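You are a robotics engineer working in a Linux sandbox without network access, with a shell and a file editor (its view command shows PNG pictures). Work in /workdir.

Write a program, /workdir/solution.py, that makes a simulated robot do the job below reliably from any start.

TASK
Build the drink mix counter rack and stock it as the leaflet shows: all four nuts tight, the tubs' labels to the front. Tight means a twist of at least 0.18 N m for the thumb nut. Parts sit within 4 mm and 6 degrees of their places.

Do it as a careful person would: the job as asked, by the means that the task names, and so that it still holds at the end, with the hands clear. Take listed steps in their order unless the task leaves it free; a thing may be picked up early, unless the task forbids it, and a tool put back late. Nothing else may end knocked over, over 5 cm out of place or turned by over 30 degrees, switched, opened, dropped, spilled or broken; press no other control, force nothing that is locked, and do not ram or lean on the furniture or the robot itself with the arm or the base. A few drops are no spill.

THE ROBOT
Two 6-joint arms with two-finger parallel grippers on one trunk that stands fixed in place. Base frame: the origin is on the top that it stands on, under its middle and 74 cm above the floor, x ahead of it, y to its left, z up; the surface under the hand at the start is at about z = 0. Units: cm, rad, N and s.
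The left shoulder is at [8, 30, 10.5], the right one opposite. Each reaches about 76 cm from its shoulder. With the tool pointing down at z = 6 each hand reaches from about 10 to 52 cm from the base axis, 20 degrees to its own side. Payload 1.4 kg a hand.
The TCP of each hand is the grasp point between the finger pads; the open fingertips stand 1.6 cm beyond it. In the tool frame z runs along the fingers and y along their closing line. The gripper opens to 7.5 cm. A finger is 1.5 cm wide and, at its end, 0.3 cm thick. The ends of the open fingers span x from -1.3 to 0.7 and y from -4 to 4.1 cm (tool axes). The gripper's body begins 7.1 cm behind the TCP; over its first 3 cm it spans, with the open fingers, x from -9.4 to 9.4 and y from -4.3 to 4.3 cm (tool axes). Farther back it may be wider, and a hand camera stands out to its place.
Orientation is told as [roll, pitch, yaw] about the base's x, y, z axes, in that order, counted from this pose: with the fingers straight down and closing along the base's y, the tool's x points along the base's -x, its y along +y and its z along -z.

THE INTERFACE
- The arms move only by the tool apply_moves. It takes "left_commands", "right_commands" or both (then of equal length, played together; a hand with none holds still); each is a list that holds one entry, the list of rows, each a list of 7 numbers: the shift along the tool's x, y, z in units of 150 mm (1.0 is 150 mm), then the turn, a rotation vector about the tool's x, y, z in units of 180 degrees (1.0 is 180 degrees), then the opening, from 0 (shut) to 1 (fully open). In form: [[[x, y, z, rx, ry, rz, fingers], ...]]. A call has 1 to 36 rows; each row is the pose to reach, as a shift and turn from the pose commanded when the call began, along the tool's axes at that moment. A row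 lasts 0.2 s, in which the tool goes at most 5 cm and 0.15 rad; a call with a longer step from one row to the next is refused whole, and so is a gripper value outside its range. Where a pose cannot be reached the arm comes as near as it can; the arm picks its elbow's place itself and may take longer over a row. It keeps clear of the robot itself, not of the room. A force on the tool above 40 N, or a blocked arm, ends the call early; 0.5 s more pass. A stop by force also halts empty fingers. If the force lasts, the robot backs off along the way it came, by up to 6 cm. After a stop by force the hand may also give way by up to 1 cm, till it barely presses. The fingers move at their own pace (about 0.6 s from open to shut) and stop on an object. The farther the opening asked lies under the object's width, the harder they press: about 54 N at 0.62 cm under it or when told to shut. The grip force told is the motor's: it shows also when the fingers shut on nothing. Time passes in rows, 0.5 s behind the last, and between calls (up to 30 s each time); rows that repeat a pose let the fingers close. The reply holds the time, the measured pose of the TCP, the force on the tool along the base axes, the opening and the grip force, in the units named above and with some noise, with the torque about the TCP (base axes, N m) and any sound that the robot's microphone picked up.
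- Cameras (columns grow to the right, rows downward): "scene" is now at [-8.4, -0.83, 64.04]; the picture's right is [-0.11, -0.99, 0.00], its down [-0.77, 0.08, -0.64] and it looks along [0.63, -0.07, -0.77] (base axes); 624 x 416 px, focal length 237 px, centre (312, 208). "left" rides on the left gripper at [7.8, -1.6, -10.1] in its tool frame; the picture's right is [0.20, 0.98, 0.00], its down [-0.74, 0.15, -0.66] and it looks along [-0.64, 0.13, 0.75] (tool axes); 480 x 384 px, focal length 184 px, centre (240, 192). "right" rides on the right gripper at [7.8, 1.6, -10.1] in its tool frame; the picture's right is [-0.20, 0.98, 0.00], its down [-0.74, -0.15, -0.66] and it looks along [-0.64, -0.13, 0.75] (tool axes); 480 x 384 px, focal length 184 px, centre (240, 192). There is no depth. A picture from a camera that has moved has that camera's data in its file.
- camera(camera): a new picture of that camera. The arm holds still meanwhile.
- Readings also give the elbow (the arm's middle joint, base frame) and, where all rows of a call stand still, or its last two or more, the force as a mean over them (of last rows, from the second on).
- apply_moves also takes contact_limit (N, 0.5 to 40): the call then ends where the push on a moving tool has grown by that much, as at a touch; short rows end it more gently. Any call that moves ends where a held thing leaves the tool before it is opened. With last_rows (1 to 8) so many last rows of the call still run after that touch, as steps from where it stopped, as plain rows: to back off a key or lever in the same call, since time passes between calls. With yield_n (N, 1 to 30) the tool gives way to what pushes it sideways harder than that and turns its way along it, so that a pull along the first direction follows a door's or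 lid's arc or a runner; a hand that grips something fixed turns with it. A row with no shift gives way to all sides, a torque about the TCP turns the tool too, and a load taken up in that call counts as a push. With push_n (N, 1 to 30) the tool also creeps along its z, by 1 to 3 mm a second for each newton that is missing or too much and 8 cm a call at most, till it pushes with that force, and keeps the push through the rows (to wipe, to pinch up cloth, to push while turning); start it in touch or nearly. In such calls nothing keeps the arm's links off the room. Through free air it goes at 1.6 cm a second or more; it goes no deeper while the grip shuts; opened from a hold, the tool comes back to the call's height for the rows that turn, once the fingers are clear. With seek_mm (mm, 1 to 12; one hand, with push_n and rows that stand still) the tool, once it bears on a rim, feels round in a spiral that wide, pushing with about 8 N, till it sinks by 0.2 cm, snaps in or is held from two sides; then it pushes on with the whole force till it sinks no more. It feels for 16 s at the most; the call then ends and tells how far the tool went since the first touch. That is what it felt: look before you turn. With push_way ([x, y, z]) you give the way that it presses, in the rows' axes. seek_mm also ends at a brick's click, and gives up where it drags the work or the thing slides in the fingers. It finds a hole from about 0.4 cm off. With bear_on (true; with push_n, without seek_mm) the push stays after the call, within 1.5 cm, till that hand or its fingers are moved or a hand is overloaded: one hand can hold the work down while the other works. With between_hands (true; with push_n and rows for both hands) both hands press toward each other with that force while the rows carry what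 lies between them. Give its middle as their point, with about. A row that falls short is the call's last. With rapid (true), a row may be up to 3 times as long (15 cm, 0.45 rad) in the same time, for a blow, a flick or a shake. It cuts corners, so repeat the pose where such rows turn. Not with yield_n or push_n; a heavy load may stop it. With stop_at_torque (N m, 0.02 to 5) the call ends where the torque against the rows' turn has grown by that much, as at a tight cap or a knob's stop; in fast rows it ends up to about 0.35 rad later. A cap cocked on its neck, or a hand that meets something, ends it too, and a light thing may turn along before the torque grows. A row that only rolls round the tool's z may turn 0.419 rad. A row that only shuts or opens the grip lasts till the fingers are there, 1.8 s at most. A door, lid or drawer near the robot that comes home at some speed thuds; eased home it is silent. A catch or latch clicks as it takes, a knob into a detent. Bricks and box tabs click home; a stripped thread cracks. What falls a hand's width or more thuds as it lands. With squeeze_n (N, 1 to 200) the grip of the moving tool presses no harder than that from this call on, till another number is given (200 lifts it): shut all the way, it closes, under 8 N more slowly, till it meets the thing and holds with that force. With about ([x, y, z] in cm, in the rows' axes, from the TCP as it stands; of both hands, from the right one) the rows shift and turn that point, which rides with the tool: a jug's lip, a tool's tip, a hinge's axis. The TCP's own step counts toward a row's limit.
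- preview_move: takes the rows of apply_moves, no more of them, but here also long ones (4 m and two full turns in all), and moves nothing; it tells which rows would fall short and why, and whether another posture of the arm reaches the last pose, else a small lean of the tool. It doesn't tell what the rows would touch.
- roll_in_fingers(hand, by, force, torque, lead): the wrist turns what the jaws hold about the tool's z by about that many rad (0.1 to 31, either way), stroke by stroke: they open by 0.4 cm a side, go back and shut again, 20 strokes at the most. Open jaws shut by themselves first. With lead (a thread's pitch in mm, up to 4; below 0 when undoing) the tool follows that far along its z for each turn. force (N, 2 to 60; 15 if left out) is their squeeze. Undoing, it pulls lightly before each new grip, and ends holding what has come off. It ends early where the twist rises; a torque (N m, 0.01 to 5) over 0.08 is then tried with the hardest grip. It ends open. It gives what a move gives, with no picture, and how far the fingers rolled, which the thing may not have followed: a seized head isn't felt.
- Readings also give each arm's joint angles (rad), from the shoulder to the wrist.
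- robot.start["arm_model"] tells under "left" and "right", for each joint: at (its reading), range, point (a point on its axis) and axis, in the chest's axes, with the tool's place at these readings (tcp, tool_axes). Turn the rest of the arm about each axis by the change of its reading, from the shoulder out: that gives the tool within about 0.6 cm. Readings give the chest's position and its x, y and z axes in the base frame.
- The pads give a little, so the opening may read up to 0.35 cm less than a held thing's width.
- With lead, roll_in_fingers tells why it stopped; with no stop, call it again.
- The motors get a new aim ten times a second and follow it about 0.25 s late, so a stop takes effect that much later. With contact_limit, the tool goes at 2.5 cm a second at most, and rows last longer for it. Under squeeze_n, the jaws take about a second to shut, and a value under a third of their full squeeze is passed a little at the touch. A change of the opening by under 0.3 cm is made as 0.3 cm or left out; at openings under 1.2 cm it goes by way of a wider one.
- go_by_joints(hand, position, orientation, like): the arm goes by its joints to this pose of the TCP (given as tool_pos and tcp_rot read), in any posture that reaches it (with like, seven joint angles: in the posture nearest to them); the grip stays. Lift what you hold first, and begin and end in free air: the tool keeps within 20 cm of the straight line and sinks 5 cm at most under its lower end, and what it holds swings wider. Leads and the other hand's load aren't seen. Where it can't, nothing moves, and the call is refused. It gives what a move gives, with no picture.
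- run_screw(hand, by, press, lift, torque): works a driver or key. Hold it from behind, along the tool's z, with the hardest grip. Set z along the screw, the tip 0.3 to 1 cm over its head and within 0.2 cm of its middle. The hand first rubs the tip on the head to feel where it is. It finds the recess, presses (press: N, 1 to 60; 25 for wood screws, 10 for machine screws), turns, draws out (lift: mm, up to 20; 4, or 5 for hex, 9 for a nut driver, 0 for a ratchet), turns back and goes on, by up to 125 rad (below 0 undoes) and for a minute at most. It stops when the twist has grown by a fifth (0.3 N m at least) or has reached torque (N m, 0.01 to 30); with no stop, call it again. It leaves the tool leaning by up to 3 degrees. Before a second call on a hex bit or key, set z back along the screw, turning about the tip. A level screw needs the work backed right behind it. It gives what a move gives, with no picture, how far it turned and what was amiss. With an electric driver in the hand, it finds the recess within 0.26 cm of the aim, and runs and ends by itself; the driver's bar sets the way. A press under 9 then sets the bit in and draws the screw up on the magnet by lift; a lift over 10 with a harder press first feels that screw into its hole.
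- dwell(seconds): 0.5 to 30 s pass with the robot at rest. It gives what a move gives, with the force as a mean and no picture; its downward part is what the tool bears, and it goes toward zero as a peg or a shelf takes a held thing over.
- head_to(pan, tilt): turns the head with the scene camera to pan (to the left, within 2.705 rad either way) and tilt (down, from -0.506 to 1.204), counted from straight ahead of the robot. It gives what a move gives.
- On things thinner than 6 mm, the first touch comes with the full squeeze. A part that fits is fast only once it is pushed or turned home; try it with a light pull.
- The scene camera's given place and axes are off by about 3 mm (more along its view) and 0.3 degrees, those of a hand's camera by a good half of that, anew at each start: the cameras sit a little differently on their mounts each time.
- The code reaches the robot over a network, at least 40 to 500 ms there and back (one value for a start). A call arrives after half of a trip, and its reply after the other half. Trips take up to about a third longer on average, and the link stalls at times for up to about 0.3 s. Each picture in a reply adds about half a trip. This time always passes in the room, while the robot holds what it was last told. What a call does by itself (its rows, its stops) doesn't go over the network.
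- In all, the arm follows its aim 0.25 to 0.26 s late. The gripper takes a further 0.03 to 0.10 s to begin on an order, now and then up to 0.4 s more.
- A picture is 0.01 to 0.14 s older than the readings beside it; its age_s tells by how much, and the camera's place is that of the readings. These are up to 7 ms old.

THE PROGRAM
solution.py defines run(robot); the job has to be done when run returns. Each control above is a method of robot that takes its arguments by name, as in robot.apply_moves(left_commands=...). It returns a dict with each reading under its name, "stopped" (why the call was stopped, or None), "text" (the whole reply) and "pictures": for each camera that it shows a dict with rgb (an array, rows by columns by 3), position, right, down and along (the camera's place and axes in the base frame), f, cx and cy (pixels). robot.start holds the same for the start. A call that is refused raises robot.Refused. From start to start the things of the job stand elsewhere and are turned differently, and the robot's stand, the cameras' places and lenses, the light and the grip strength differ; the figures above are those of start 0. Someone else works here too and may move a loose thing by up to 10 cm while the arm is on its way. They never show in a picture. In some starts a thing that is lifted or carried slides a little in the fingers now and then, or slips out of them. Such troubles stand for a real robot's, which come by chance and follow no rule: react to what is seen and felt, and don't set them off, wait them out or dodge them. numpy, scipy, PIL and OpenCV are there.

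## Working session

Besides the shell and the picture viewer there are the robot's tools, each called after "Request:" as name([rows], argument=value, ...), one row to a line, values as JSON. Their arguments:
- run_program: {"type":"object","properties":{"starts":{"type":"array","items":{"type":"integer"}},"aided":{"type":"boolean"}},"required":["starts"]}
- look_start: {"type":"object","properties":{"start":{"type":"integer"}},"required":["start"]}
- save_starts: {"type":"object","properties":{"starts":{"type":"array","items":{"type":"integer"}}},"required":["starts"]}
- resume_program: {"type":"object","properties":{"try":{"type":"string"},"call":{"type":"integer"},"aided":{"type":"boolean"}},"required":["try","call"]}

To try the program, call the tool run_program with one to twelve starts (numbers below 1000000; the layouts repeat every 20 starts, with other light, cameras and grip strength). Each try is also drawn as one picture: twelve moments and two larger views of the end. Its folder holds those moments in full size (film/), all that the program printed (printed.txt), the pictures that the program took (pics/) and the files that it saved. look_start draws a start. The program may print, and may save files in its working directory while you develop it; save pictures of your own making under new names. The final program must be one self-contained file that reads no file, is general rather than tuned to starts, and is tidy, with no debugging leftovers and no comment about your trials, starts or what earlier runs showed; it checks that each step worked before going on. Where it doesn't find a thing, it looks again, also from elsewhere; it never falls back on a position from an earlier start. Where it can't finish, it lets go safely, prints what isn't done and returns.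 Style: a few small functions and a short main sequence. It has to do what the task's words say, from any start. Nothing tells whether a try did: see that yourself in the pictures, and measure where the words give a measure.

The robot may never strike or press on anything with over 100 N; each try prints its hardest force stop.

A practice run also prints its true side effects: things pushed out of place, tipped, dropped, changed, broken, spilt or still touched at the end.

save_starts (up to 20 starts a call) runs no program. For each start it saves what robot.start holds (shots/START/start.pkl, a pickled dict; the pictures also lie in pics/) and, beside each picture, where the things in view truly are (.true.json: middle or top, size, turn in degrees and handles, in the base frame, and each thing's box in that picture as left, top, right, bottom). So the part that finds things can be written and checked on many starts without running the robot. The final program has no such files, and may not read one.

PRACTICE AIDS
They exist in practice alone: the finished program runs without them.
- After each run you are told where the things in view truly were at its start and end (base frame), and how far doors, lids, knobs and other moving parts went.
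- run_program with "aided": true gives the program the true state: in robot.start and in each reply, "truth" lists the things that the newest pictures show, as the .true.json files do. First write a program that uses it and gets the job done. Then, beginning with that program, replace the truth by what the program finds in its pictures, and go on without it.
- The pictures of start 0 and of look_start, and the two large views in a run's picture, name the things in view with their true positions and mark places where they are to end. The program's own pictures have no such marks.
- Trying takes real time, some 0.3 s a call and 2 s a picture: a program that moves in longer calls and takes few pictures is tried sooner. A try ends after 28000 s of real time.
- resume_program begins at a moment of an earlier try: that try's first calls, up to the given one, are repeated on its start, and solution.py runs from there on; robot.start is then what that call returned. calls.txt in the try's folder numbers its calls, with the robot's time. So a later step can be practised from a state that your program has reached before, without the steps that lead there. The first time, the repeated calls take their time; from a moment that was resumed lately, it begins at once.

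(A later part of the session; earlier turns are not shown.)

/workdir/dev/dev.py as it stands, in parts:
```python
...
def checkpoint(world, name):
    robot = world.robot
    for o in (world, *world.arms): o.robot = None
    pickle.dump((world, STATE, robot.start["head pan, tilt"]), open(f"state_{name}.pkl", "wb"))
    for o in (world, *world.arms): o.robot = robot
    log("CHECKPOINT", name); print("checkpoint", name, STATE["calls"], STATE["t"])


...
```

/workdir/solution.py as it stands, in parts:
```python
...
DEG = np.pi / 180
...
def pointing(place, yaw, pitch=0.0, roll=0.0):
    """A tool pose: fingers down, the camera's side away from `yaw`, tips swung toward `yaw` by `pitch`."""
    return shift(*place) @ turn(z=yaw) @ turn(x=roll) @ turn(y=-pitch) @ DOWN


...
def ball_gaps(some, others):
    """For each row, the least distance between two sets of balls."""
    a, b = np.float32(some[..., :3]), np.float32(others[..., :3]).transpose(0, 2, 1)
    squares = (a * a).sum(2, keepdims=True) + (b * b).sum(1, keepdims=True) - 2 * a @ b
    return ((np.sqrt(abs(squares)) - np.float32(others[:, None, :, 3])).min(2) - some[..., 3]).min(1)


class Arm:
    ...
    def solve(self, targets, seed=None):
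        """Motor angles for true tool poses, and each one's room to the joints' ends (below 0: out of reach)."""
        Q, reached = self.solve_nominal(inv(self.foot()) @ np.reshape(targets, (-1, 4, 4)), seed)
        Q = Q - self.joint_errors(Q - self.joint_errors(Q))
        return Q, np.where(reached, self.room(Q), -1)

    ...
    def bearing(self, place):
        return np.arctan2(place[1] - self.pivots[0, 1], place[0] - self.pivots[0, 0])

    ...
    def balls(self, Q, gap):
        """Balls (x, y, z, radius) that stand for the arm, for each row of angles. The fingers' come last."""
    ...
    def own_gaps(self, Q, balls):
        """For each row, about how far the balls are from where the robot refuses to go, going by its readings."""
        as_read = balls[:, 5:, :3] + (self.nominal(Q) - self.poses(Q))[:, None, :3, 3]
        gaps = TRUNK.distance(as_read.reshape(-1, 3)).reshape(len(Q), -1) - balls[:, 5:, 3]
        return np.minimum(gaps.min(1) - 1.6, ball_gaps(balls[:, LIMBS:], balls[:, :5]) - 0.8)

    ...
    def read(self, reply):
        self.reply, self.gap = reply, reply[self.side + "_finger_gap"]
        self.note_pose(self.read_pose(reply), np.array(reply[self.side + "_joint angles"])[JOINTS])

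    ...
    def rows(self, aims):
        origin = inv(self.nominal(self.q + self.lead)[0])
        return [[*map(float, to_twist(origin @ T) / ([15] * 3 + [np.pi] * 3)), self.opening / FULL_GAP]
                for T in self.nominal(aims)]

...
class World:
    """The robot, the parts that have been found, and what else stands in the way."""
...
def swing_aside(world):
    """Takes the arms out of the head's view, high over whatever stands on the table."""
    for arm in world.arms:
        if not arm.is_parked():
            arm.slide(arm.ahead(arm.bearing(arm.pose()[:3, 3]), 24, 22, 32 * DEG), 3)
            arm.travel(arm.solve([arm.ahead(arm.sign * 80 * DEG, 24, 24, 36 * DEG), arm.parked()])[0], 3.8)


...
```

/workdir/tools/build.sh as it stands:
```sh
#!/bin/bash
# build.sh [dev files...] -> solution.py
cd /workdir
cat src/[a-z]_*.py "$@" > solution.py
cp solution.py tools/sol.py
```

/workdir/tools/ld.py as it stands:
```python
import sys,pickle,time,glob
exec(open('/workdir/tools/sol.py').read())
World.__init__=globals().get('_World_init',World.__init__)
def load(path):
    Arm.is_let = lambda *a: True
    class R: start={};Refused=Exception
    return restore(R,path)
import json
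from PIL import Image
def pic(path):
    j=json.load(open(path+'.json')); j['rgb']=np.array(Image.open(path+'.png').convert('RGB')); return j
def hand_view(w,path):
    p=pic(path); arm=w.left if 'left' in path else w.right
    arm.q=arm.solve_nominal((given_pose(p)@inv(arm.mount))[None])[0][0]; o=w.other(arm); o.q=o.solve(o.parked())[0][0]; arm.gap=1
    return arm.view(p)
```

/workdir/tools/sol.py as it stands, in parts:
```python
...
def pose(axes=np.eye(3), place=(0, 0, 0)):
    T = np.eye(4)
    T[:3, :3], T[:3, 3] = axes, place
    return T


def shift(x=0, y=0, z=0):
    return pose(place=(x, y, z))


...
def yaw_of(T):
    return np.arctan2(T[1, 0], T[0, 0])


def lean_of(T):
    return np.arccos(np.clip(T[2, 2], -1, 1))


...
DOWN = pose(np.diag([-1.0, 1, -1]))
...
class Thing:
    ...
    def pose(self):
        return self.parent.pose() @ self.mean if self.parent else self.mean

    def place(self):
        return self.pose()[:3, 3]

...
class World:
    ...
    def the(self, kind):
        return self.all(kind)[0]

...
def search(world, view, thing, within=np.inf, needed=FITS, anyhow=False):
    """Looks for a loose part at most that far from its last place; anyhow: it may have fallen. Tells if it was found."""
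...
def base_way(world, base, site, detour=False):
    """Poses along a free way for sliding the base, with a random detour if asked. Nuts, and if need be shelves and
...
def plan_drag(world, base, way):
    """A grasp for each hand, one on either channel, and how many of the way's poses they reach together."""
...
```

```bash
cd /workdir; cat src/g_steps.py; grep -n "^\[16[3-8] " runs/045_start145/moves.txt | cut -c1-200; sed -n 52,128p runs/045_start145/dev.txt | grep -v " o[0-9]" | cut -c1-150
```

```text
# ---------------------------------------------------------------- the steps

def swing_aside(world):
    """Takes the arms out of the head's view, high over whatever stands on the table."""
    for arm in world.arms:
        if not arm.is_parked():
            arm.slide(arm.ahead(arm.bearing(arm.pose()[:3, 3]), 24, 22, 32 * DEG), 3)
            arm.travel(arm.solve([arm.ahead(arm.sign * 80 * DEG, 24, 24, 36 * DEG), arm.parked()])[0], 3.8)


def look_around(world):
    """Finds the parts, and calibrates both arms by them."""
    for arm in world.arms:
        world.park(arm)
    missing, base = survey(world, [t for t in world.things if t.missing]), world.the("base")
    if base.lost or world.the("holder").lost:
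        raise Trouble("the base or the frames are not to be found")
    colours = Colours(world, world.view(world.head))
    if colours.front_shows(base) < 0:
        base.put(None, base.pose() @ turn(z=np.pi), ON_TABLE)
    find_bounds(world, colours)
    for arm in world.arms:
        calibrate(world, arm)
    if missing and sweep(world, missing):
        raise Trouble("not all parts are to be found")
    for thing in sorted(world.things, key=lambda t: t.place()[1])[::-1]:
        if not thing.parent and not thing.confirmed:
            look_at(world, thing)
    world.surveyed = True


def stud_top(side, level):
    """In the base's frame."""
    y, z = STEPS[level]
    return np.array([side * SPAN, CHANNEL_Y + y, PLATE + z + STUD])


BASE_LEVERS = np.array([1, 1, 14])


def base_gaps(world, ways, without):
    """How near the base comes to anything at these (x, y, yaw)."""
    points = SHAPES["base"].middles[SHAPES["base"].middles[:, 2] < 1.2][::2]
    balls = np.array([carry(planar(*way), points) for way in ways])
    return world.gaps(np.pad(balls, ((0, 0), (0, 0), (0, 1))), without)


def turning_room(world, sites, side, level):
    """For each site of the rack, through how many degrees a hand could turn the nut on that stud."""
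    yaws = np.arange(-170, -5, 10) if level == "lower" else np.arange(-155, -20, 10)
    tools = np.array([touching(stud_top(side, level), 0, yaw, 0) for yaw in yaws])
    counts = []
    for arm in world.arms:
        Q, room = arm.solve(sites[:, None] @ tools)
        good = room > 0.04
        if good.any():
            good[good] = world.clearance(arm, Q[good], 3.4, world.things, bare=True, cap=1.0) > 0.35
        counts.append(good.reshape(len(sites), -1).sum(1))
    return 10 * np.max(counts, axis=0)


RACK_FILLING = Shape([[(-12.5, 12.5), (y - 2.8, y + 2.8), (PLATE, PLATE + z + 2)] for y, z in STEPS.values()]
                     + [[(-12.5, 12.5), (SLOT_Y, SLOT_Y + 0.5), (SLOT_BOTTOM, SLOT_BOTTOM + SIGN_HEIGHT)]], spacing=20)


@contextlib.contextmanager
def as_if_built(world, site):
    """Lets the planning take it that the built rack has this pose."""
    parts = world.all("base") + world.all("frame")
    before = [(part.parent, part.mean) for part in parts]
    for part, local in zip(parts, [np.eye(4), *map(channel, (-1, 1))]):
        part.parent, part.mean = None, site @ local
    world.fixtures["rack"] = RACK_FILLING, site
    yield
    del world.fixtures["rack"]
    for part, known in zip(parts, before):
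        part.parent, part.mean = known


def choose_site(world):
    """Where the rack faces the robot, stands free, and has each stud, channel and slot within a hand's reach."""
    def leaves_sign_handy(k):
        with as_if_built(world, poses[k]):
            goals = [(poses[k] @ planar(0, SLOT_Y, angle, POST_TOP + 1.5), 0) for angle in (0, np.pi)]
            return best_plan(world, world.the("sign"), goals).cost < 3

    sites = grid(np.arange(15, 27, 1.0), np.arange(-9, 10, 1.5), np.array([-100, -90, -80]) * DEG)
    fixed = base_gaps(world, sites, [t for t in world.things if t.kind in ("base", "nut", "shelf")])
    sites, fixed = sites[fixed > 1], fixed[fixed > 1]
    if not len(sites):
        raise Trouble("there is no room to build the rack")
    poses = planar_each(*sites.T)
    turning = np.min([turning_room(world, shift(x=worse) @ poses, side, level)
                      for side in (-1, 1) for level, worse in zip(STEPS, (-0.8, 0.3))], axis=0)
    holds = [touching((side * SPAN, 0, 13), 1.4, 90, pitch) for side in (-1, 1) for pitch in (30, 40)]
    reach = world.left.solve(poses[:, None] @ holds)[1].reshape(-1, 2, 2).max(2).min(1) / DEG
    spared = sum(base_gaps(world, sites, [t for t in world.things if t is not shelf]) > 3 for shelf in world.all("shelf"))
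    merit = (np.minimum(turning / 8, 7.5) - 10 * (turning < 40) + np.minimum(reach, 6) - 10 * (reach < 1.5)
             + np.minimum(fixed, 3) + 2.5 * spared - 0.1 * abs(sites[:, 0] - 21) - 6 * abs(sites[:, 2] + np.pi / 2))
    best = np.argsort(-merit)[:(merit > merit.max() - 8).sum()]
    k = next(filter(leaves_sign_handy, best), best[0])
    log("   plan site", sites[k] / [1, 1, DEG], turning[k], reach[k].round(), fixed[k].round(1), list(best).index(k), leaves_sign_handy(k))
    return sites[k]


def base_way(world, base, site, detour=False):
    """Poses along a free way for sliding the base, with a random detour if asked. Nuts, and if need be shelves and
    tubs, are to be cleared off it."""
    start = np.r_[base.place()[:2], site[2] + wrap(yaw_of(base.pose()) - site[2])]
    nodes = between_rows(start, site, RANDOM.random(1000)) + RANDOM.normal(size=(1000, 3)) * [4, 5, 0.25]
    for kinds in (["nut"], ["nut", "shelf"], ["nut", "shelf", "tub"]):
        gaps = functools.partial(base_gaps, world, without=[t for t in world.things if t.kind in kinds or t is base])
        if gaps([site])[0] > 0.8:
            stops = [start, *nodes[gaps(nodes) > 1.5][:int(detour)], site]
            legs = [WayFinder(a, b, BASE_LEVERS, gaps, 1.8).find(lambda: nodes) for a, b in itertools.pairwise(stops)]
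            if all(leg is not None for leg in legs):
                return np.array([planar(*way) for leg in legs for a, b in itertools.pairwise(leg)
                                 for way in np.linspace(a, b, int(norm((b - a) * BASE_LEVERS)) + 2)[1:]])
    raise Trouble("there is no free way for the base")


def clear_way(world, base, way):
    """Sets aside what lies in the base's way, and what the rack would shut in. Nuts go to the arm that needs them."""
    swept = np.concatenate([carry(T, base.shape.points) for T in [*way[::2], way[-1]]])
    around = carry(way[-1], grid(range(-15, 16), range(-30, 13), [0]))
    kept_free = {"shelf": swept, "tub": swept, "nut": np.r_[swept, around]}

    def in_way(thing):
        distances = KDTree(kept_free[thing.kind][:, :2]).query(carry(thing.pose(), thing.shape.points)[:, :2])[0]
        return distances.min() < (1.4 if thing.kind == "nut" else 0.8)

    def handy(thing, poses):
        with as_if_built(world, way[-1]):
            return taking_costs(world, thing, poses) < {"nut": 1.5, "shelf": 2.2, "tub": 9}[thing.kind]

    for thing in sorted((t for t in world.things if t.kind in kept_free), key=lambda t: t.place()[1]):
        if in_way(thing) or not handy(thing, [thing.pose()])[0]:
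            ready = sum(nearer_arm(world, t.place()) is world.right and not in_way(t) for t in world.all("nut"))
            for user in world.arms[::-1] if thing.kind != "nut" or ready < 2 else world.arms:
                spots = free_spots(world, thing, [user], kept_free[thing.kind])
                good = list(itertools.compress(spots, handy(thing, [pose for pose, _ in spots]))) if spots else []
                plan = best_plan(world, thing, good or spots * int(in_way(thing)))
                if plan.cost < np.inf:
                    break
            if plan.cost < np.inf or in_way(thing):
                move_on_table(world, plan)


def sliding_grasps(world, arm, base, way):
    """For each grasp of a channel: its merit, the grasp, which of the way's poses it reaches, and the arm's balls."""
    gap, (holds, costs) = GRIPS["base"].most + RELEASE, unzip(grasps("base"))
    for grasp, cost in zip(holds, costs + efforts(world, arm, base, [base.pose()], holds)[0]):
        if cost < np.inf:
            Q, room = arm.solve(np.r_[[base.pose()], way] @ grasp)
            good = (room[1:] > 0.12) & (abs(np.diff(Q, axis=0)).max(1) < 0.4)
            good &= world.clearance(arm, Q[1:], gap, [base], bare=True) > 0.8
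            yield -cost, grasp, good, arm.balls(Q[1:], gap)[:, ::2]


def plan_drag(world, base, way):
    """A grasp for each hand, one on either channel, and how many of the way's poses they reach together."""
    best = (-np.inf, 0, None)
    for left, right in itertools.product(*[list(sliding_grasps(world, arm, base, way)) for arm in world.arms]):
        (x, y), good = left[1][:2, 3] + right[1][:2, 3], left[2] & right[2]
        merit = left[0] + right[0] - abs(y) / 6
        if abs(x) < 1 and merit + np.argmin(np.r_[good, False]) > best[0]:
            count = np.argmin(np.r_[good & (ball_gaps(left[3], right[3]) > 4), False])
            best = max(best, (merit + count, count, (left[1], right[1])), key=lambda option: option[0])
    return best[1:]


def pulling(tool, lag):
    """The command under which the soft arm keeps this tool pose while its tip is held back by that much."""
    at = shift(*tool[:3, 3])
    return shift(*lag) @ shift(z=0.2 * norm(lag)) @ at @ turn(*np.cross(lag, [0, 0, 1]) / 26) @ inv(at) @ tool


def drag(world, base, way):
    """Slides the heavy base with both hands, as far along the way as one grip allows."""
    count, holds = plan_drag(world, base, way)
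    if count < min(3, len(way)):
        raise Trouble("the hands cannot slide the base on")
    world.park(world.right)
    for arm, grasp in zip(world.arms, holds):
        close_in(world, arm, base, grasp)
    holds, lags = inv(base.pose()) @ [arm.pose() for arm in world.arms], np.zeros((2, 3))
    for k, goal in enumerate([*way[1:count:2], *[way[count - 1]] * 4]):
        aims = {arm: arm.solve(pulling(goal @ hold, lag), arm.q)[0] for arm, hold, lag in zip(world.arms, holds, lags)}
        stopped = move(aims)
        places = np.array([arm.pose()[:3, 3] for arm in world.arms])
        misses = ((goal @ holds)[:, :3, 3] - places) * [1, 1, 0]
        held = all(holds_it(arm, base) for arm in world.arms)
        if stopped or not held or abs(misses).max() > 6 or 2 * k >= count and abs(misses).max() < 0.3:
            break
        across = (places[0] - places[1]) / norm(places[0] - places[1])
        lags += misses
        lags -= np.outer([0.5, -0.5], across) * ((lags[0] - lags[1]) @ across)
        lags /= max(1, norm(lags, axis=1).max() / 7)
    now, then = places[0] - places[1], holds[0, :3, 3] - holds[1, :3, 3]
    reached = planar(*places.mean(0)[:2], np.arctan2(now[1], now[0]) - np.arctan2(then[1], then[0]))
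    move({arm: [arm.q] for arm in world.arms})
    base.put(None, reached @ shift(*-holds[:, :2, 3].mean(0)), ON_TABLE * 1.5)
    for arm in world.arms:
        arm.grip(GRIPS["base"].most + RELEASE)
    for arm in world.arms:
        back_off(world, arm)
    if not shows(world, world.right, base):
        find_again(world, base)


def set_base(world):
    """Slides the base to where the rack can be built."""
    def rest_of(way):
        count = plan_drag(world, base, way)[0]
        return norm(to_twist(inv(way[-1]) @ way[count - 1])[[0, 1, 5]] * BASE_LEVERS) if count > 2 else np.inf

    base = world.the("base")
    site = choose_site(world)
    for _ in range(10):
        if norm(base.place()[:2] - site[:2]) < 0.8 and abs(wrap(yaw_of(base.pose()) - site[2])) < 4 * DEG:
            base.placed = True
            return
        way = base_way(world, base, site)
        clear_way(world, base, way)
        if plan_drag(world, base, way)[0] < min(10, len(way)):
            way = min([way, *[base_way(world, base, site, True) for _ in range(12)]], key=rest_of)
            clear_way(world, base, way)
        drag(world, base, way)
    raise Trouble("the base does not get to its place")
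128:[163 353s] l n1 at[ 34.8  -11.28   2.97] tilt15.2 cmd-meas[-0.45 -0.07 -0.6 ] dq[ 0.2  0.5  0.3 -0.1 -0.4  0.2] F[1.3, 1.3, 1.7] T[-0.21, -0.15, -0.03] gap2.08 200 
129:[164 354s] r n1 at[  1.23 -72.28  28.19] tilt54.2 cmd-meas[-0.35 -0.22 -0.36] dq[-0.2  0.6 -0.  -0.2  0.4  0.2] F[0.6, 0.1, -1.0] T[-0.03, -0.01, 0.03] gap3.86 200 
130:[165 360s] r n22 at[ 29.99 -26.65  22.82] tilt47.6 cmd-meas[-0.21 -0.43 -0.34] dq[-1.8 -1.   1.  -0.2 -1.7 -1.5] F[0.6, 0.1, 1.2] T[0.05, 0.01, 0.05] gap3.86 
131:[166 365s] r n22 at[ 15.13 -11.6   11.77] tilt5.0 cmd-meas[-1.92  1.27 -3.08] dq[ 2.5  7.   1.5 -3.3 -3.   5.8] F[0.2, -0.8, 0.1] T[0.02, 0.04, 0.06] gap3.86 STOP
132:[167 366s] r n4 at[ 15.09 -11.66  11.63] tilt4.9 cmd-meas[-1.88  1.33 -2.94] dq[ 2.5  7.   1.2 -3.2 -3.   5.8] F[0.8, 0.0, 0.7] T[-0.06, 0.02, 0.02] gap3.86 STOP
133:[168 367s] r n4 at[ 15.08 -11.67  11.63] tilt4.9 cmd-meas[-1.88  1.34 -2.94] dq[ 2.5  7.   1.2 -3.2 -3.   5.8] F[0.6, -0.3, -0.2] T[-0.05, -0.01, 0.01] gap3.86 STOP
[40 124s] STEP set_base
[40 124s] choose_site
[40 124s]    plan site [  24.    -7.5 -100. ] 60 6.0 2.2 0 True
[40 124s]   -> [24.   -7.5  -1.75]
[41 124s] move_on_table shelf@[ 26.92 -32.61   0.01] right
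[41 124s] close_in right shelf@[ 26.92 -32.61   0.01]
[50 141s] search shelf@[ 23.06 -41.81  -0.01] 13
[50 141s]   -> False
[50 141s] carry_over right shelf@[ 26.73 -32.54   2.31]
[54 147s]    holding  hand yaw 15 pitch 0
[54 147s] let_go right shelf@[ 28.14 -32.9    0.06]
[55 148s]    opened  6.34
[56 150s]    backed 
[58 150s] move_on_table nut@[ 9.39 -0.52  0.01] right
[58 150s] close_in right nut@[ 9.39 -0.52  0.01]
[61 159s] search nut@[ 9.39 -0.52  0.01] 2
[61 159s]   -> True
[69 168s] carry_over right nut@[ 9.39 -0.77  2.36]
[73 180s]    holding  hand yaw 45 pitch 10
[73 180s] let_go right nut@[ 37.87 -44.91   0.  ]
[74 181s]    opened  3.23
[75 183s]    backed 
[77 183s] move_on_table nut@[7.57 5.07 0.01] right
[77 183s] close_in right nut@[7.57 5.07 0.01]
[80 192s] search nut@[7.57 5.07 0.01] 2
[80 192s]   -> True
[88 201s] carry_over right nut@[7.56 4.9  2.31]
[93 215s]    holding  hand yaw -15 pitch 1
[93 215s] let_go right nut@[ 42.   -38.76  -0.04]
[94 216s]    opened  3.2
[95 219s]    backed TRUE [11.83  0.02 -0.4 ] yaw -101.0 tilt 0
[96 219s] search orange tub@[ 43.43 -24.57  -0.01] 13
[96 219s]   -> True
[96 219s] move_on_table nut@[11.75 10.77  0.01] left
[97 227s] close_in left nut@[11.75 10.77  0.01]
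[101 238s] search nut@[11.75 10.77  0.01] 2
[101 238s]   -> True
[108 247s] carry_over left nut@[11.85 10.74  2.49]
[112 257s]    holding  hand yaw 60 pitch 1
[112 257s] let_go left nut@[25.97 29.21 -0.05]
[113 258s]    opened  3.23
[114 260s]    backed 
[115 260s] drag base@[ 26.74 -13.31   0.  ]
[115 260s] close_in left base@[ 26.74 -13.31   0.  ]
[119 273s] search shelf@[ 28.19 -32.86   0.01] 13
[119 273s]   -> False
[121 276s] search shelf@[ 28.19 -32.86   0.01] 13
[121 276s]   -> False
[125 282s] close_in right base@[ 26.74 -13.31   0.01]
[128 289s] search shelf@[ 28.18 -32.86   0.01] 13
[128 289s]   -> False
[130 292s] search shelf@[ 28.18 -32.86   0.01] 13
[130 292s]   -> False
```

```bash
cd /workdir; ls dev; cat > dev/p20.py <<'E'


def as_read(a, Q, gap):
    m = a.mean.copy(); a.mean = m * 0; b = a.balls(Q, gap); a.mean = m; return b


def run(robot):
    import re
    world = World(robot)
    swing_aside(world)
    L, R = world.arms
    out, rng = [], np.random.default_rng(1)
    def sample(arm):
        while True:
            p = rng.uniform((10, -18, 2), (42, 18, 36))
            T = pointing(p, arm.bearing(p) + rng.uniform(-80, 80) * DEG, rng.uniform(-5, 75) * DEG, rng.uniform(-15, 15) * DEG)
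            Q, room = arm.solve(T[None])
            if room[0] > 0.05 and arm.own_gaps(Q, arm.balls(Q, 5))[0] > 3: return Q[0]
    t0 = time.time()
    while len(out) < 260:
        a, b = (L, R) if len(out) % 2 else (R, L)
        qa, q1, q2 = sample(a), sample(b), sample(b)
        ba = as_read(a, qa, 5)
        Q = np.linspace(q1, q2, 120)
        g = ball_gaps(as_read(b, Q, 5), ba)
        if g[0] < 7 or g.min() > -3: continue
        i0 = np.flatnonzero(g < 6)[0]; i1 = np.flatnonzero(g < -2.9)[0]
        if b.own_gaps(Q[:i1], b.balls(Q[:i1], 5)).min() < 2 or b.room(Q[:i1]).min() < 0.03: continue
        Qb = np.r_[np.linspace(b.q, Q[i0 - 1], 9)[1:], np.linspace(Q[i0 - 1], Q[i1], 29)[1:]]
        Qa = np.r_[np.linspace(a.q, qa, 9)[1:], [qa] * 28]
        if ball_gaps(as_read(b, Qb[:8], 5), as_read(a, Qa[:8], 5)).min() < 5.5: continue
        for arm in (a, b): arm.opening = 5
        try:
            text = robot.preview_move(**{a.side + "_commands": [a.rows(Qa)], b.side + "_commands": [b.rows(Qb)]})["text"]
        except robot.Refused as e:
            text = "REFUSED " + str(e)
        out.append((a.side, Qa, Qb, text))
        if len(out) < 6: print(text[:600])
        if len(out) == 6 and not any("other arm" in o[3] for o in out): break
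    pickle.dump(out, open("probe.pkl", "wb"))
    checkpoint(world, "probe")
E
tools/build.sh dev/dev.py dev/p20.py; python3 -c "exec(open('solution.py').read())"
```

```text
dev.py
x1.py
x10.py
x11.py
x12.py
x13.py
x2.py
x3.py
x4.py
x5.py
x6.py
x7.py
x8.py
x9.py
```

Request:
run_program(starts=[0], aided=true)

```text
start 0: the program ran to its end; ended at 202 s after 264 calls; force stops 0; side effects: none; picture: runs/046_start0/film.png
truly, at the start (base frame, cm): counter rack base middle [30.5, -19.2, 1.3], turned -87.0 degrees; side frame middle [42.7, 11.4, 10.7], turned -98.0 degrees; side frame middle [42.0, 6.2, 10.7], turned -98.0 degrees; header sign middle [43.4, 16.5, 4.6], turned -8.0 degrees; small shelf middle [33.6, -38.0, 0.9], turned 0.0 degrees; orange drink mix tub middle [45.5, -4.6, 3.1], turned -54.0 degrees; orange drink mix tub middle [49.0, -29.0, 3.1], turned -50.0 degrees; orange drink mix tub middle [50.5, -36.5, 3.1], turned -105.0 degrees; small shelf middle [31.1, -46.7, 0.9], turned 4.0 degrees; lemon drink mix tub middle [48.9, -13.2, 3.1], turned -133.0 degrees; lemon drink mix tub middle [49.7, -20.4, 3.1], turned -77.0 degrees; lemon drink mix tub middle [49.5, -49.1, 3.1], turned 76.0 degrees; thumb nut middle [17.5, 16.0, 0.8], turned -64.0 degrees; thumb nut middle [26.5, 8.9, 0.8], turned -77.0 degrees; thumb nut middle [18.0, 2.3, 0.8], turned -60.0 degrees; thumb nut middle [28.7, -2.2, 0.8], turned -77.0 degrees
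truly, at the end (base frame, cm): counter rack base middle [30.5, -19.2, 1.3], turned -87.0 degrees; side frame middle [42.7, 11.4, 10.7], turned -98.0 degrees; side frame middle [42.0, 6.2, 10.7], turned -98.0 degrees; header sign middle [43.4, 16.5, 4.6], turned -8.0 degrees; small shelf middle [33.6, -38.0, 0.9], turned 0.0 degrees; orange drink mix tub middle [45.5, -4.6, 3.1], turned -54.0 degrees; orange drink mix tub middle [49.0, -29.0, 3.1], turned -50.0 degrees; orange drink mix tub middle [50.5, -36.5, 3.1], turned -105.0 degrees; small shelf middle [31.1, -46.7, 0.9], turned 4.0 degrees; lemon drink mix tub middle [48.9, -13.2, 3.1], turned -133.0 degrees; lemon drink mix tub middle [49.7, -20.4, 3.1], turned -77.0 degrees; lemon drink mix tub middle [49.5, -49.1, 3.1], turned 76.0 degrees; thumb nut middle [17.5, 16.0, 0.8], turned -64.0 degrees; thumb nut middle [26.5, 8.9, 0.8], turned -77.0 degrees; thumb nut middle [18.0, 2.3, 0.8], turned -60.0 degrees; thumb nut middle [28.7, -2.2, 0.8], turned -77.0 degrees
left hand would fall short: row 28, 29, 30, 31, 32, 33, 34, 35, 36 (row 28: the arm would meet the other arm; short by 0.6 cm and 0.0 rad; another posture of the arm reaches the last pose)
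left hand would fall short: row 7 (row 7: joint 4 at its end (1 is at the shoulder); short by 9.3 cm and 4.049 rad; another posture of the arm reaches the last pose)
right hand would fall short: row 27, 28, 29, 30, 31, 32, 33, 34, 35, 36 (row 27: the arm would meet the other arm; short by 0.7 cm and 0.07 rad; another posture of the arm reaches the last pose)
left hand would fall short: row 16, 17, 18, 19, 20, 21, 22, 23, 24, 25, 26, 27, 28, 29, 30, 31, 32, 33, 34, 35, 36 (row 16: the arm would meet the other arm; short by 0.8 cm and 0.017 rad; another posture of the arm reaches the last pose)
right hand would fall short: row 7 (row 7: joint 4 at its end (1 is at the shoulder); short by 12.2 cm and 4.014 rad; another posture of the arm reaches the last pose)
left hand would fall short: row 8 (row 8: joint 4 at its end (1 is at the shoulder); short by 8.6 cm and 3.979 rad; another posture of the arm reaches the last pose)
right hand would fall short: row 29, 30, 31, 32, 33, 34, 35, 36 (row 29: the arm would meet the other arm; short by 0.5 cm and 0.035 rad; another posture of the arm reaches the last pose)
left hand would fall short: row 32, 33, 34, 35, 36 (row 32: the arm would meet the other arm; short by 0.5 cm and 0.0 rad; another posture of the arm reaches the last pose)
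checkpoint probe 0 0
```

```bash
cd /workdir; cat > /tmp/t2.py <<'E'
exec(open('/workdir/tools/ld.py').read())
import re
w=load('runs/046_start0/state_probe.pkl')
out=pickle.load(open('runs/046_start0/probe.pkl','rb'))
rows=[]
for side,Qa,Qb,text in out:
    a,b=(w.left,w.right) if side=='left' else (w.right,w.left)
    line=[l for l in text.split('\n') if l.startswith(b.side)]
    other=[l for l in text.split('\n') if l.startswith(a.side)]
    m=re.search(r'\(row (\d+): the arm would meet the other arm',line[0]) if line else None
    if not m:
        if line and 'fall short' in line[0]: continue
        rows.append((-3.0,-1,-1,'none')); continue
    k=int(m.group(1))-1
    ba,bb=as_read(a,Qa[-1],5)[0],as_read(b,Qb[k],5)[0]
    D=cdist(ba[:,:3],bb[:,:3])-ba[:,3:]-bb[:,3]
    i,j=np.unravel_index(D.argmin(),D.shape)
    rows.append((D.min(),min(i,j),max(i,j),k))
g=np.array([r[0] for r in rows]); print(len(g),np.percentile(g,[5,25,50,75,90,95,99,100]))
for r in sorted(rows,key=lambda r:-r[0])[:45]: print(round(r[0],2),*r[1:],end=' | ')
E
python3 /tmp/t2.py
```

```text
204 [-2.49 -1.56 -0.52  0.7   1.6   5.9   6.13  6.19]
6.19 4 53 7 | 6.17 9 53 7 | 6.13 34 76 7 | 6.12 9 53 7 | 6.09 76 78 7 | 6.07 23 76 7 | 6.04 12 35 7 | 6.04 16 59 7 | 6.03 37 76 7 | 6.01 4 53 7 | 6.0 9 46 7 | 5.31 10 76 11 | 4.55 4 63 11 | 4.44 58 76 10 | 3.31 53 80 14 | 2.75 12 52 17 | 2.33 12 36 17 | 2.24 10 51 19 | 1.93 53 76 16 | 1.75 10 76 20 | 1.64 12 63 19 | 1.51 10 58 21 | 1.51 27 53 24 | 1.47 7 53 16 | 1.3 10 12 23 | 1.29 51 57 19 | 1.25 10 60 19 | 1.19 43 53 22 | 1.15 12 39 16 | 1.15 9 68 23 | 1.13 12 12 22 | 1.13 12 49 21 | 1.13 27 60 23 | 1.12 10 60 20 | 1.03 9 13 26 | 1.03 10 66 22 | 0.99 11 53 20 | 0.98 10 53 21 | 0.95 12 14 18 | 0.95 28 35 25 | 0.93 12 71 21 | 0.91 12 53 17 | 0.9 28 53 25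 | 0.86 12 53 18 | 0.84 10 76 24 | 
```

```bash
cd /workdir; cat > /tmp/t3.py <<'E'
exec(open('/workdir/tools/ld.py').read())
w=load('runs/045_start145/state_fail.pkl')
L,R=w.arms; base=w.the('base'); print(base.place(), yaw_of(base.pose())/DEG)
site=np.array([24,-7.5,-100*DEG])
way=base_way(w,base,site)
count,holds=plan_drag(w,base,way); print(count,len(way))
for a,h in zip(w.arms,holds): print(a.side,(base.pose()@h)[:3,3],(base.pose()@h)[:3,0],lean_of(base.pose()@h@DOWN)/DEG)
qL=L.solve(base.pose()@holds[0])[0][0]
for back in (0,2.5,4,6,9):
    qR=R.solve(base.pose()@holds[1]@shift(z=-back))[0][0]
    for f in (lambda a,q:a.balls(q,3)[0], lambda a,q: as_read(a,q,3)[0]):
        bl,br=f(L,qL),f(R,qR)
        D=cdist(bl[:,:3],br[:,:3])-bl[:,3:]-br[:,3]
        i,j=np.unravel_index(D.argmin(),D.shape); print(back,i,j,round(D[i,j],2),bl[i],br[j])
E
python3 /tmp/t3.py
```

```text
[ 24.11 -10.83   0.08] 177.01031836814806
21 23
left [ 34.82 -11.16   2.96] [ 0.05  0.96 -0.26] 15.014764556749716
right [ 13.43 -10.28   3.08] [-0.05 -1.    0.  ] 0.23078469789335718
0 4 12 4.17 [20.07 11.18 26.64  5.5 ] [15.24  0.69 19.7   3.8 ]
0 4 12 3.46 [18.28 11.05 27.05  5.5 ] [13.23  1.2  20.69  3.8 ]
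2.5 4 12 3.06 [20.07 11.18 26.64  5.5 ] [15.26  0.69 22.2   3.8 ]
2.5 4 12 2.43 [18.28 11.05 27.05  5.5 ] [13.26  1.18 23.19  3.8 ]
4 4 12 2.6 [20.07 11.18 26.64  5.5 ] [15.27  0.69 23.7   3.8 ]
4 4 12 2.02 [18.28 11.05 27.05  5.5 ] [13.28  1.17 24.69  3.8 ]
6 4 12 2.27 [20.07 11.18 26.64  5.5 ] [15.28  0.69 25.7   3.8 ]
6 4 12 1.78 [18.28 11.05 27.05  5.5 ] [13.31  1.16 26.69  3.8 ]
9 6 12 2.23 [23.31  6.05 31.48  4.  ] [15.3   0.69 28.7   3.8 ]
9 6 12 2.01 [21.53  6.03 31.98  4.  ] [13.34  1.14 29.68  3.8 ]
```

```bash
cd /workdir; python3 - <<'E'
s=open('dev/p20.py').read()
s=s.replace("default_rng(1)","default_rng(2)").replace("< 260","< 300")
s=s.replace("p = rng.uniform((10, -18, 2), (42, 18, 36))","p = rng.uniform((10, -22, 2), (42, 14, 30)) * [1, arm.sign, 1]")
s=s.replace("""        if b.own_gaps(Q[:i1]""","""        bb = as_read(b, Q[(i0 + 2 * i1) // 3], 5)[0]
        D = cdist(ba[0, :, :3], bb[:, :3]) - ba[0, :, 3:] - bb[:, 3]
        if min(np.unravel_index(D.argmin(), D.shape)) > 6 and rng.random() < 0.9: continue
        if max(abs(qa - a.q)[5], abs(Q[i0] - b.q)[5]) > 2.5: continue
        if b.own_gaps(Q[:i1]""")
s=s.replace("if g[0] < 7 or","if g[0] < 9 or").replace("g < 6)[0]","g < 8)[0]").replace("< 5.5: continue","< 7.5: continue").replace("if len(out) < 6: print(text[:600])","pass")
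open('dev/p20.py','w').write(s)
E
tools/build.sh dev/dev.py dev/p20.py; python3 -c "exec(open('solution.py').read())"
```

```text
(no output)
```

Request:
run_program(starts=[0], aided=true)

```text
start 0: the program ran to its end; ended at 2866 s after 304 calls; force stops 0; side effects: none; picture: runs/047_start0/film.png
truly, at the start (base frame, cm): counter rack base middle [30.5, -19.2, 1.3], turned -87.0 degrees; side frame middle [42.7, 11.4, 10.7], turned -98.0 degrees; side frame middle [42.0, 6.2, 10.7], turned -98.0 degrees; header sign middle [43.4, 16.5, 4.6], turned -8.0 degrees; small shelf middle [33.6, -38.0, 0.9], turned 0.0 degrees; orange drink mix tub middle [45.5, -4.6, 3.1], turned -54.0 degrees; orange drink mix tub middle [49.0, -29.0, 3.1], turned -50.0 degrees; orange drink mix tub middle [50.5, -36.5, 3.1], turned -105.0 degrees; small shelf middle [31.1, -46.7, 0.9], turned 4.0 degrees; lemon drink mix tub middle [48.9, -13.2, 3.1], turned -133.0 degrees; lemon drink mix tub middle [49.7, -20.4, 3.1], turned -77.0 degrees; lemon drink mix tub middle [49.5, -49.1, 3.1], turned 76.0 degrees; thumb nut middle [17.5, 16.0, 0.8], turned -64.0 degrees; thumb nut middle [26.5, 8.9, 0.8], turned -77.0 degrees; thumb nut middle [18.0, 2.3, 0.8], turned -60.0 degrees; thumb nut middle [28.7, -2.2, 0.8], turned -77.0 degrees
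truly, at the end (base frame, cm): counter rack base middle [30.5, -19.2, 1.3], turned -87.0 degrees; side frame middle [42.7, 11.4, 10.7], turned -98.0 degrees; side frame middle [42.0, 6.2, 10.7], turned -98.0 degrees; header sign middle [43.4, 16.5, 4.6], turned -8.0 degrees; small shelf middle [33.6, -38.0, 0.9], turned 0.0 degrees; orange drink mix tub middle [45.5, -4.6, 3.1], turned -54.0 degrees; orange drink mix tub middle [49.0, -29.0, 3.1], turned -50.0 degrees; orange drink mix tub middle [50.5, -36.5, 3.1], turned -105.0 degrees; small shelf middle [31.1, -46.7, 0.9], turned 4.0 degrees; lemon drink mix tub middle [48.9, -13.2, 3.1], turned -133.0 degrees; lemon drink mix tub middle [49.7, -20.4, 3.1], turned -77.0 degrees; lemon drink mix tub middle [49.5, -49.1, 3.1], turned 76.0 degrees; thumb nut middle [17.5, 16.0, 0.8], turned -64.0 degrees; thumb nut middle [26.5, 8.9, 0.8], turned -77.0 degrees; thumb nut middle [18.0, 2.3, 0.8], turned -60.0 degrees; thumb nut middle [28.7, -2.2, 0.8], turned -77.0 degrees
checkpoint probe 0 0
```

```bash
cd /workdir; cat > /tmp/t2.py <<'E'
exec(open('/workdir/tools/ld.py').read())
import re
w=load('runs/047_start0/state_probe.pkl')
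out=pickle.load(open('runs/047_start0/probe.pkl','rb'))+pickle.load(open('runs/046_start0/probe.pkl','rb'))
rows=[];data=[]
for side,Qa,Qb,text in out:
    a,b=(w.left,w.right) if side=='left' else (w.right,w.left)
    line=[l for l in text.split('\n') if l.startswith(b.side)]
    other=[l for l in text.split('\n') if l.startswith(a.side) and 'short' in l and 'other arm' not in l]
    m=re.search(r'\(row (\d+): the arm would meet the other arm',line[0]) if line else None
    if not m or other: continue
    k=int(m.group(1))-1
    if k<9: continue
    ba,bb=as_read(a,Qa[-1],5)[0],as_read(b,(Qb[k]+Qb[k-1])/2,5)[0]
    D=cdist(ba[:,:3],bb[:,:3])-ba[:,3:]-bb[:,3]
    i,j=np.unravel_index(D.argmin(),D.shape)
    rows.append((D.min(),min(i,j),max(i,j),k)); data.append(D)
g=np.array([r[0] for r in rows]); print(len(g),np.percentile(g,[5,25,50,75,90,95,99,100]))
for r in sorted(rows,key=lambda r:-r[0])[:40]: print(round(r[0],2),*r[1:],end=' | ')
print()
for b in range(14):
    x=[r[0] for r in rows if b in r[1:3]]
    if x: print(b,len(x),np.percentile(x,[10,50,90,100]))
pickle.dump(data,open('/tmp/armgap.pkl','wb'))
E
python3 /tmp/t2.py
```

```text
263 [-2.32 -1.4  -0.49  0.52  1.36  1.88  3.58  6.01]
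6.01 35 72 11 | 4.42 53 54 16 | 3.73 5 53 17 | 3.49 53 80 14 | 3.32 6 76 19 | 3.17 53 76 19 | 2.54 4 76 25 | 2.51 12 36 17 | 2.49 6 12 21 | 2.46 8 58 22 | 2.29 12 52 19 | 2.24 13 48 25 | 2.15 53 76 16 | 1.9 10 76 20 | 1.7 10 46 23 | 1.68 10 58 21 | 1.68 9 12 18 | 1.66 9 53 27 | 1.48 12 77 24 | 1.46 4 12 23 | 1.46 12 76 25 | 1.45 10 60 19 | 1.41 12 39 16 | 1.41 10 49 24 | 1.4 10 76 23 | 1.38 9 49 25 | 1.37 43 53 22 | 1.32 27 60 23 | 1.32 10 76 21 | 1.31 10 60 20 | 1.3 12 49 21 | 1.29 9 68 23 | 1.23 9 13 26 | 1.23 29 59 24 | 1.2 10 66 22 | 1.16 10 66 24 | 1.16 11 53 20 | 1.15 12 53 17 | 1.15 10 53 21 | 1.13 28 35 25 | 
4 4 [-0.94  0.55  2.21  2.54]
5 1 [3.73 3.73 3.73 3.73]
6 2 [2.58 2.91 3.24 3.32]
7 1 [0.33 0.33 0.33 0.33]
8 8 [-0.94 -0.29  0.88  2.46]
9 10 [-0.49  0.61  1.66  1.68]
10 29 [-0.06  0.74  1.49  1.9 ]
11 12 [-1.53 -0.05  0.9   1.16]
12 125 [-1.73 -0.59  1.01  2.51]
13 6 [-0.15  0.33  1.74  2.24]
```

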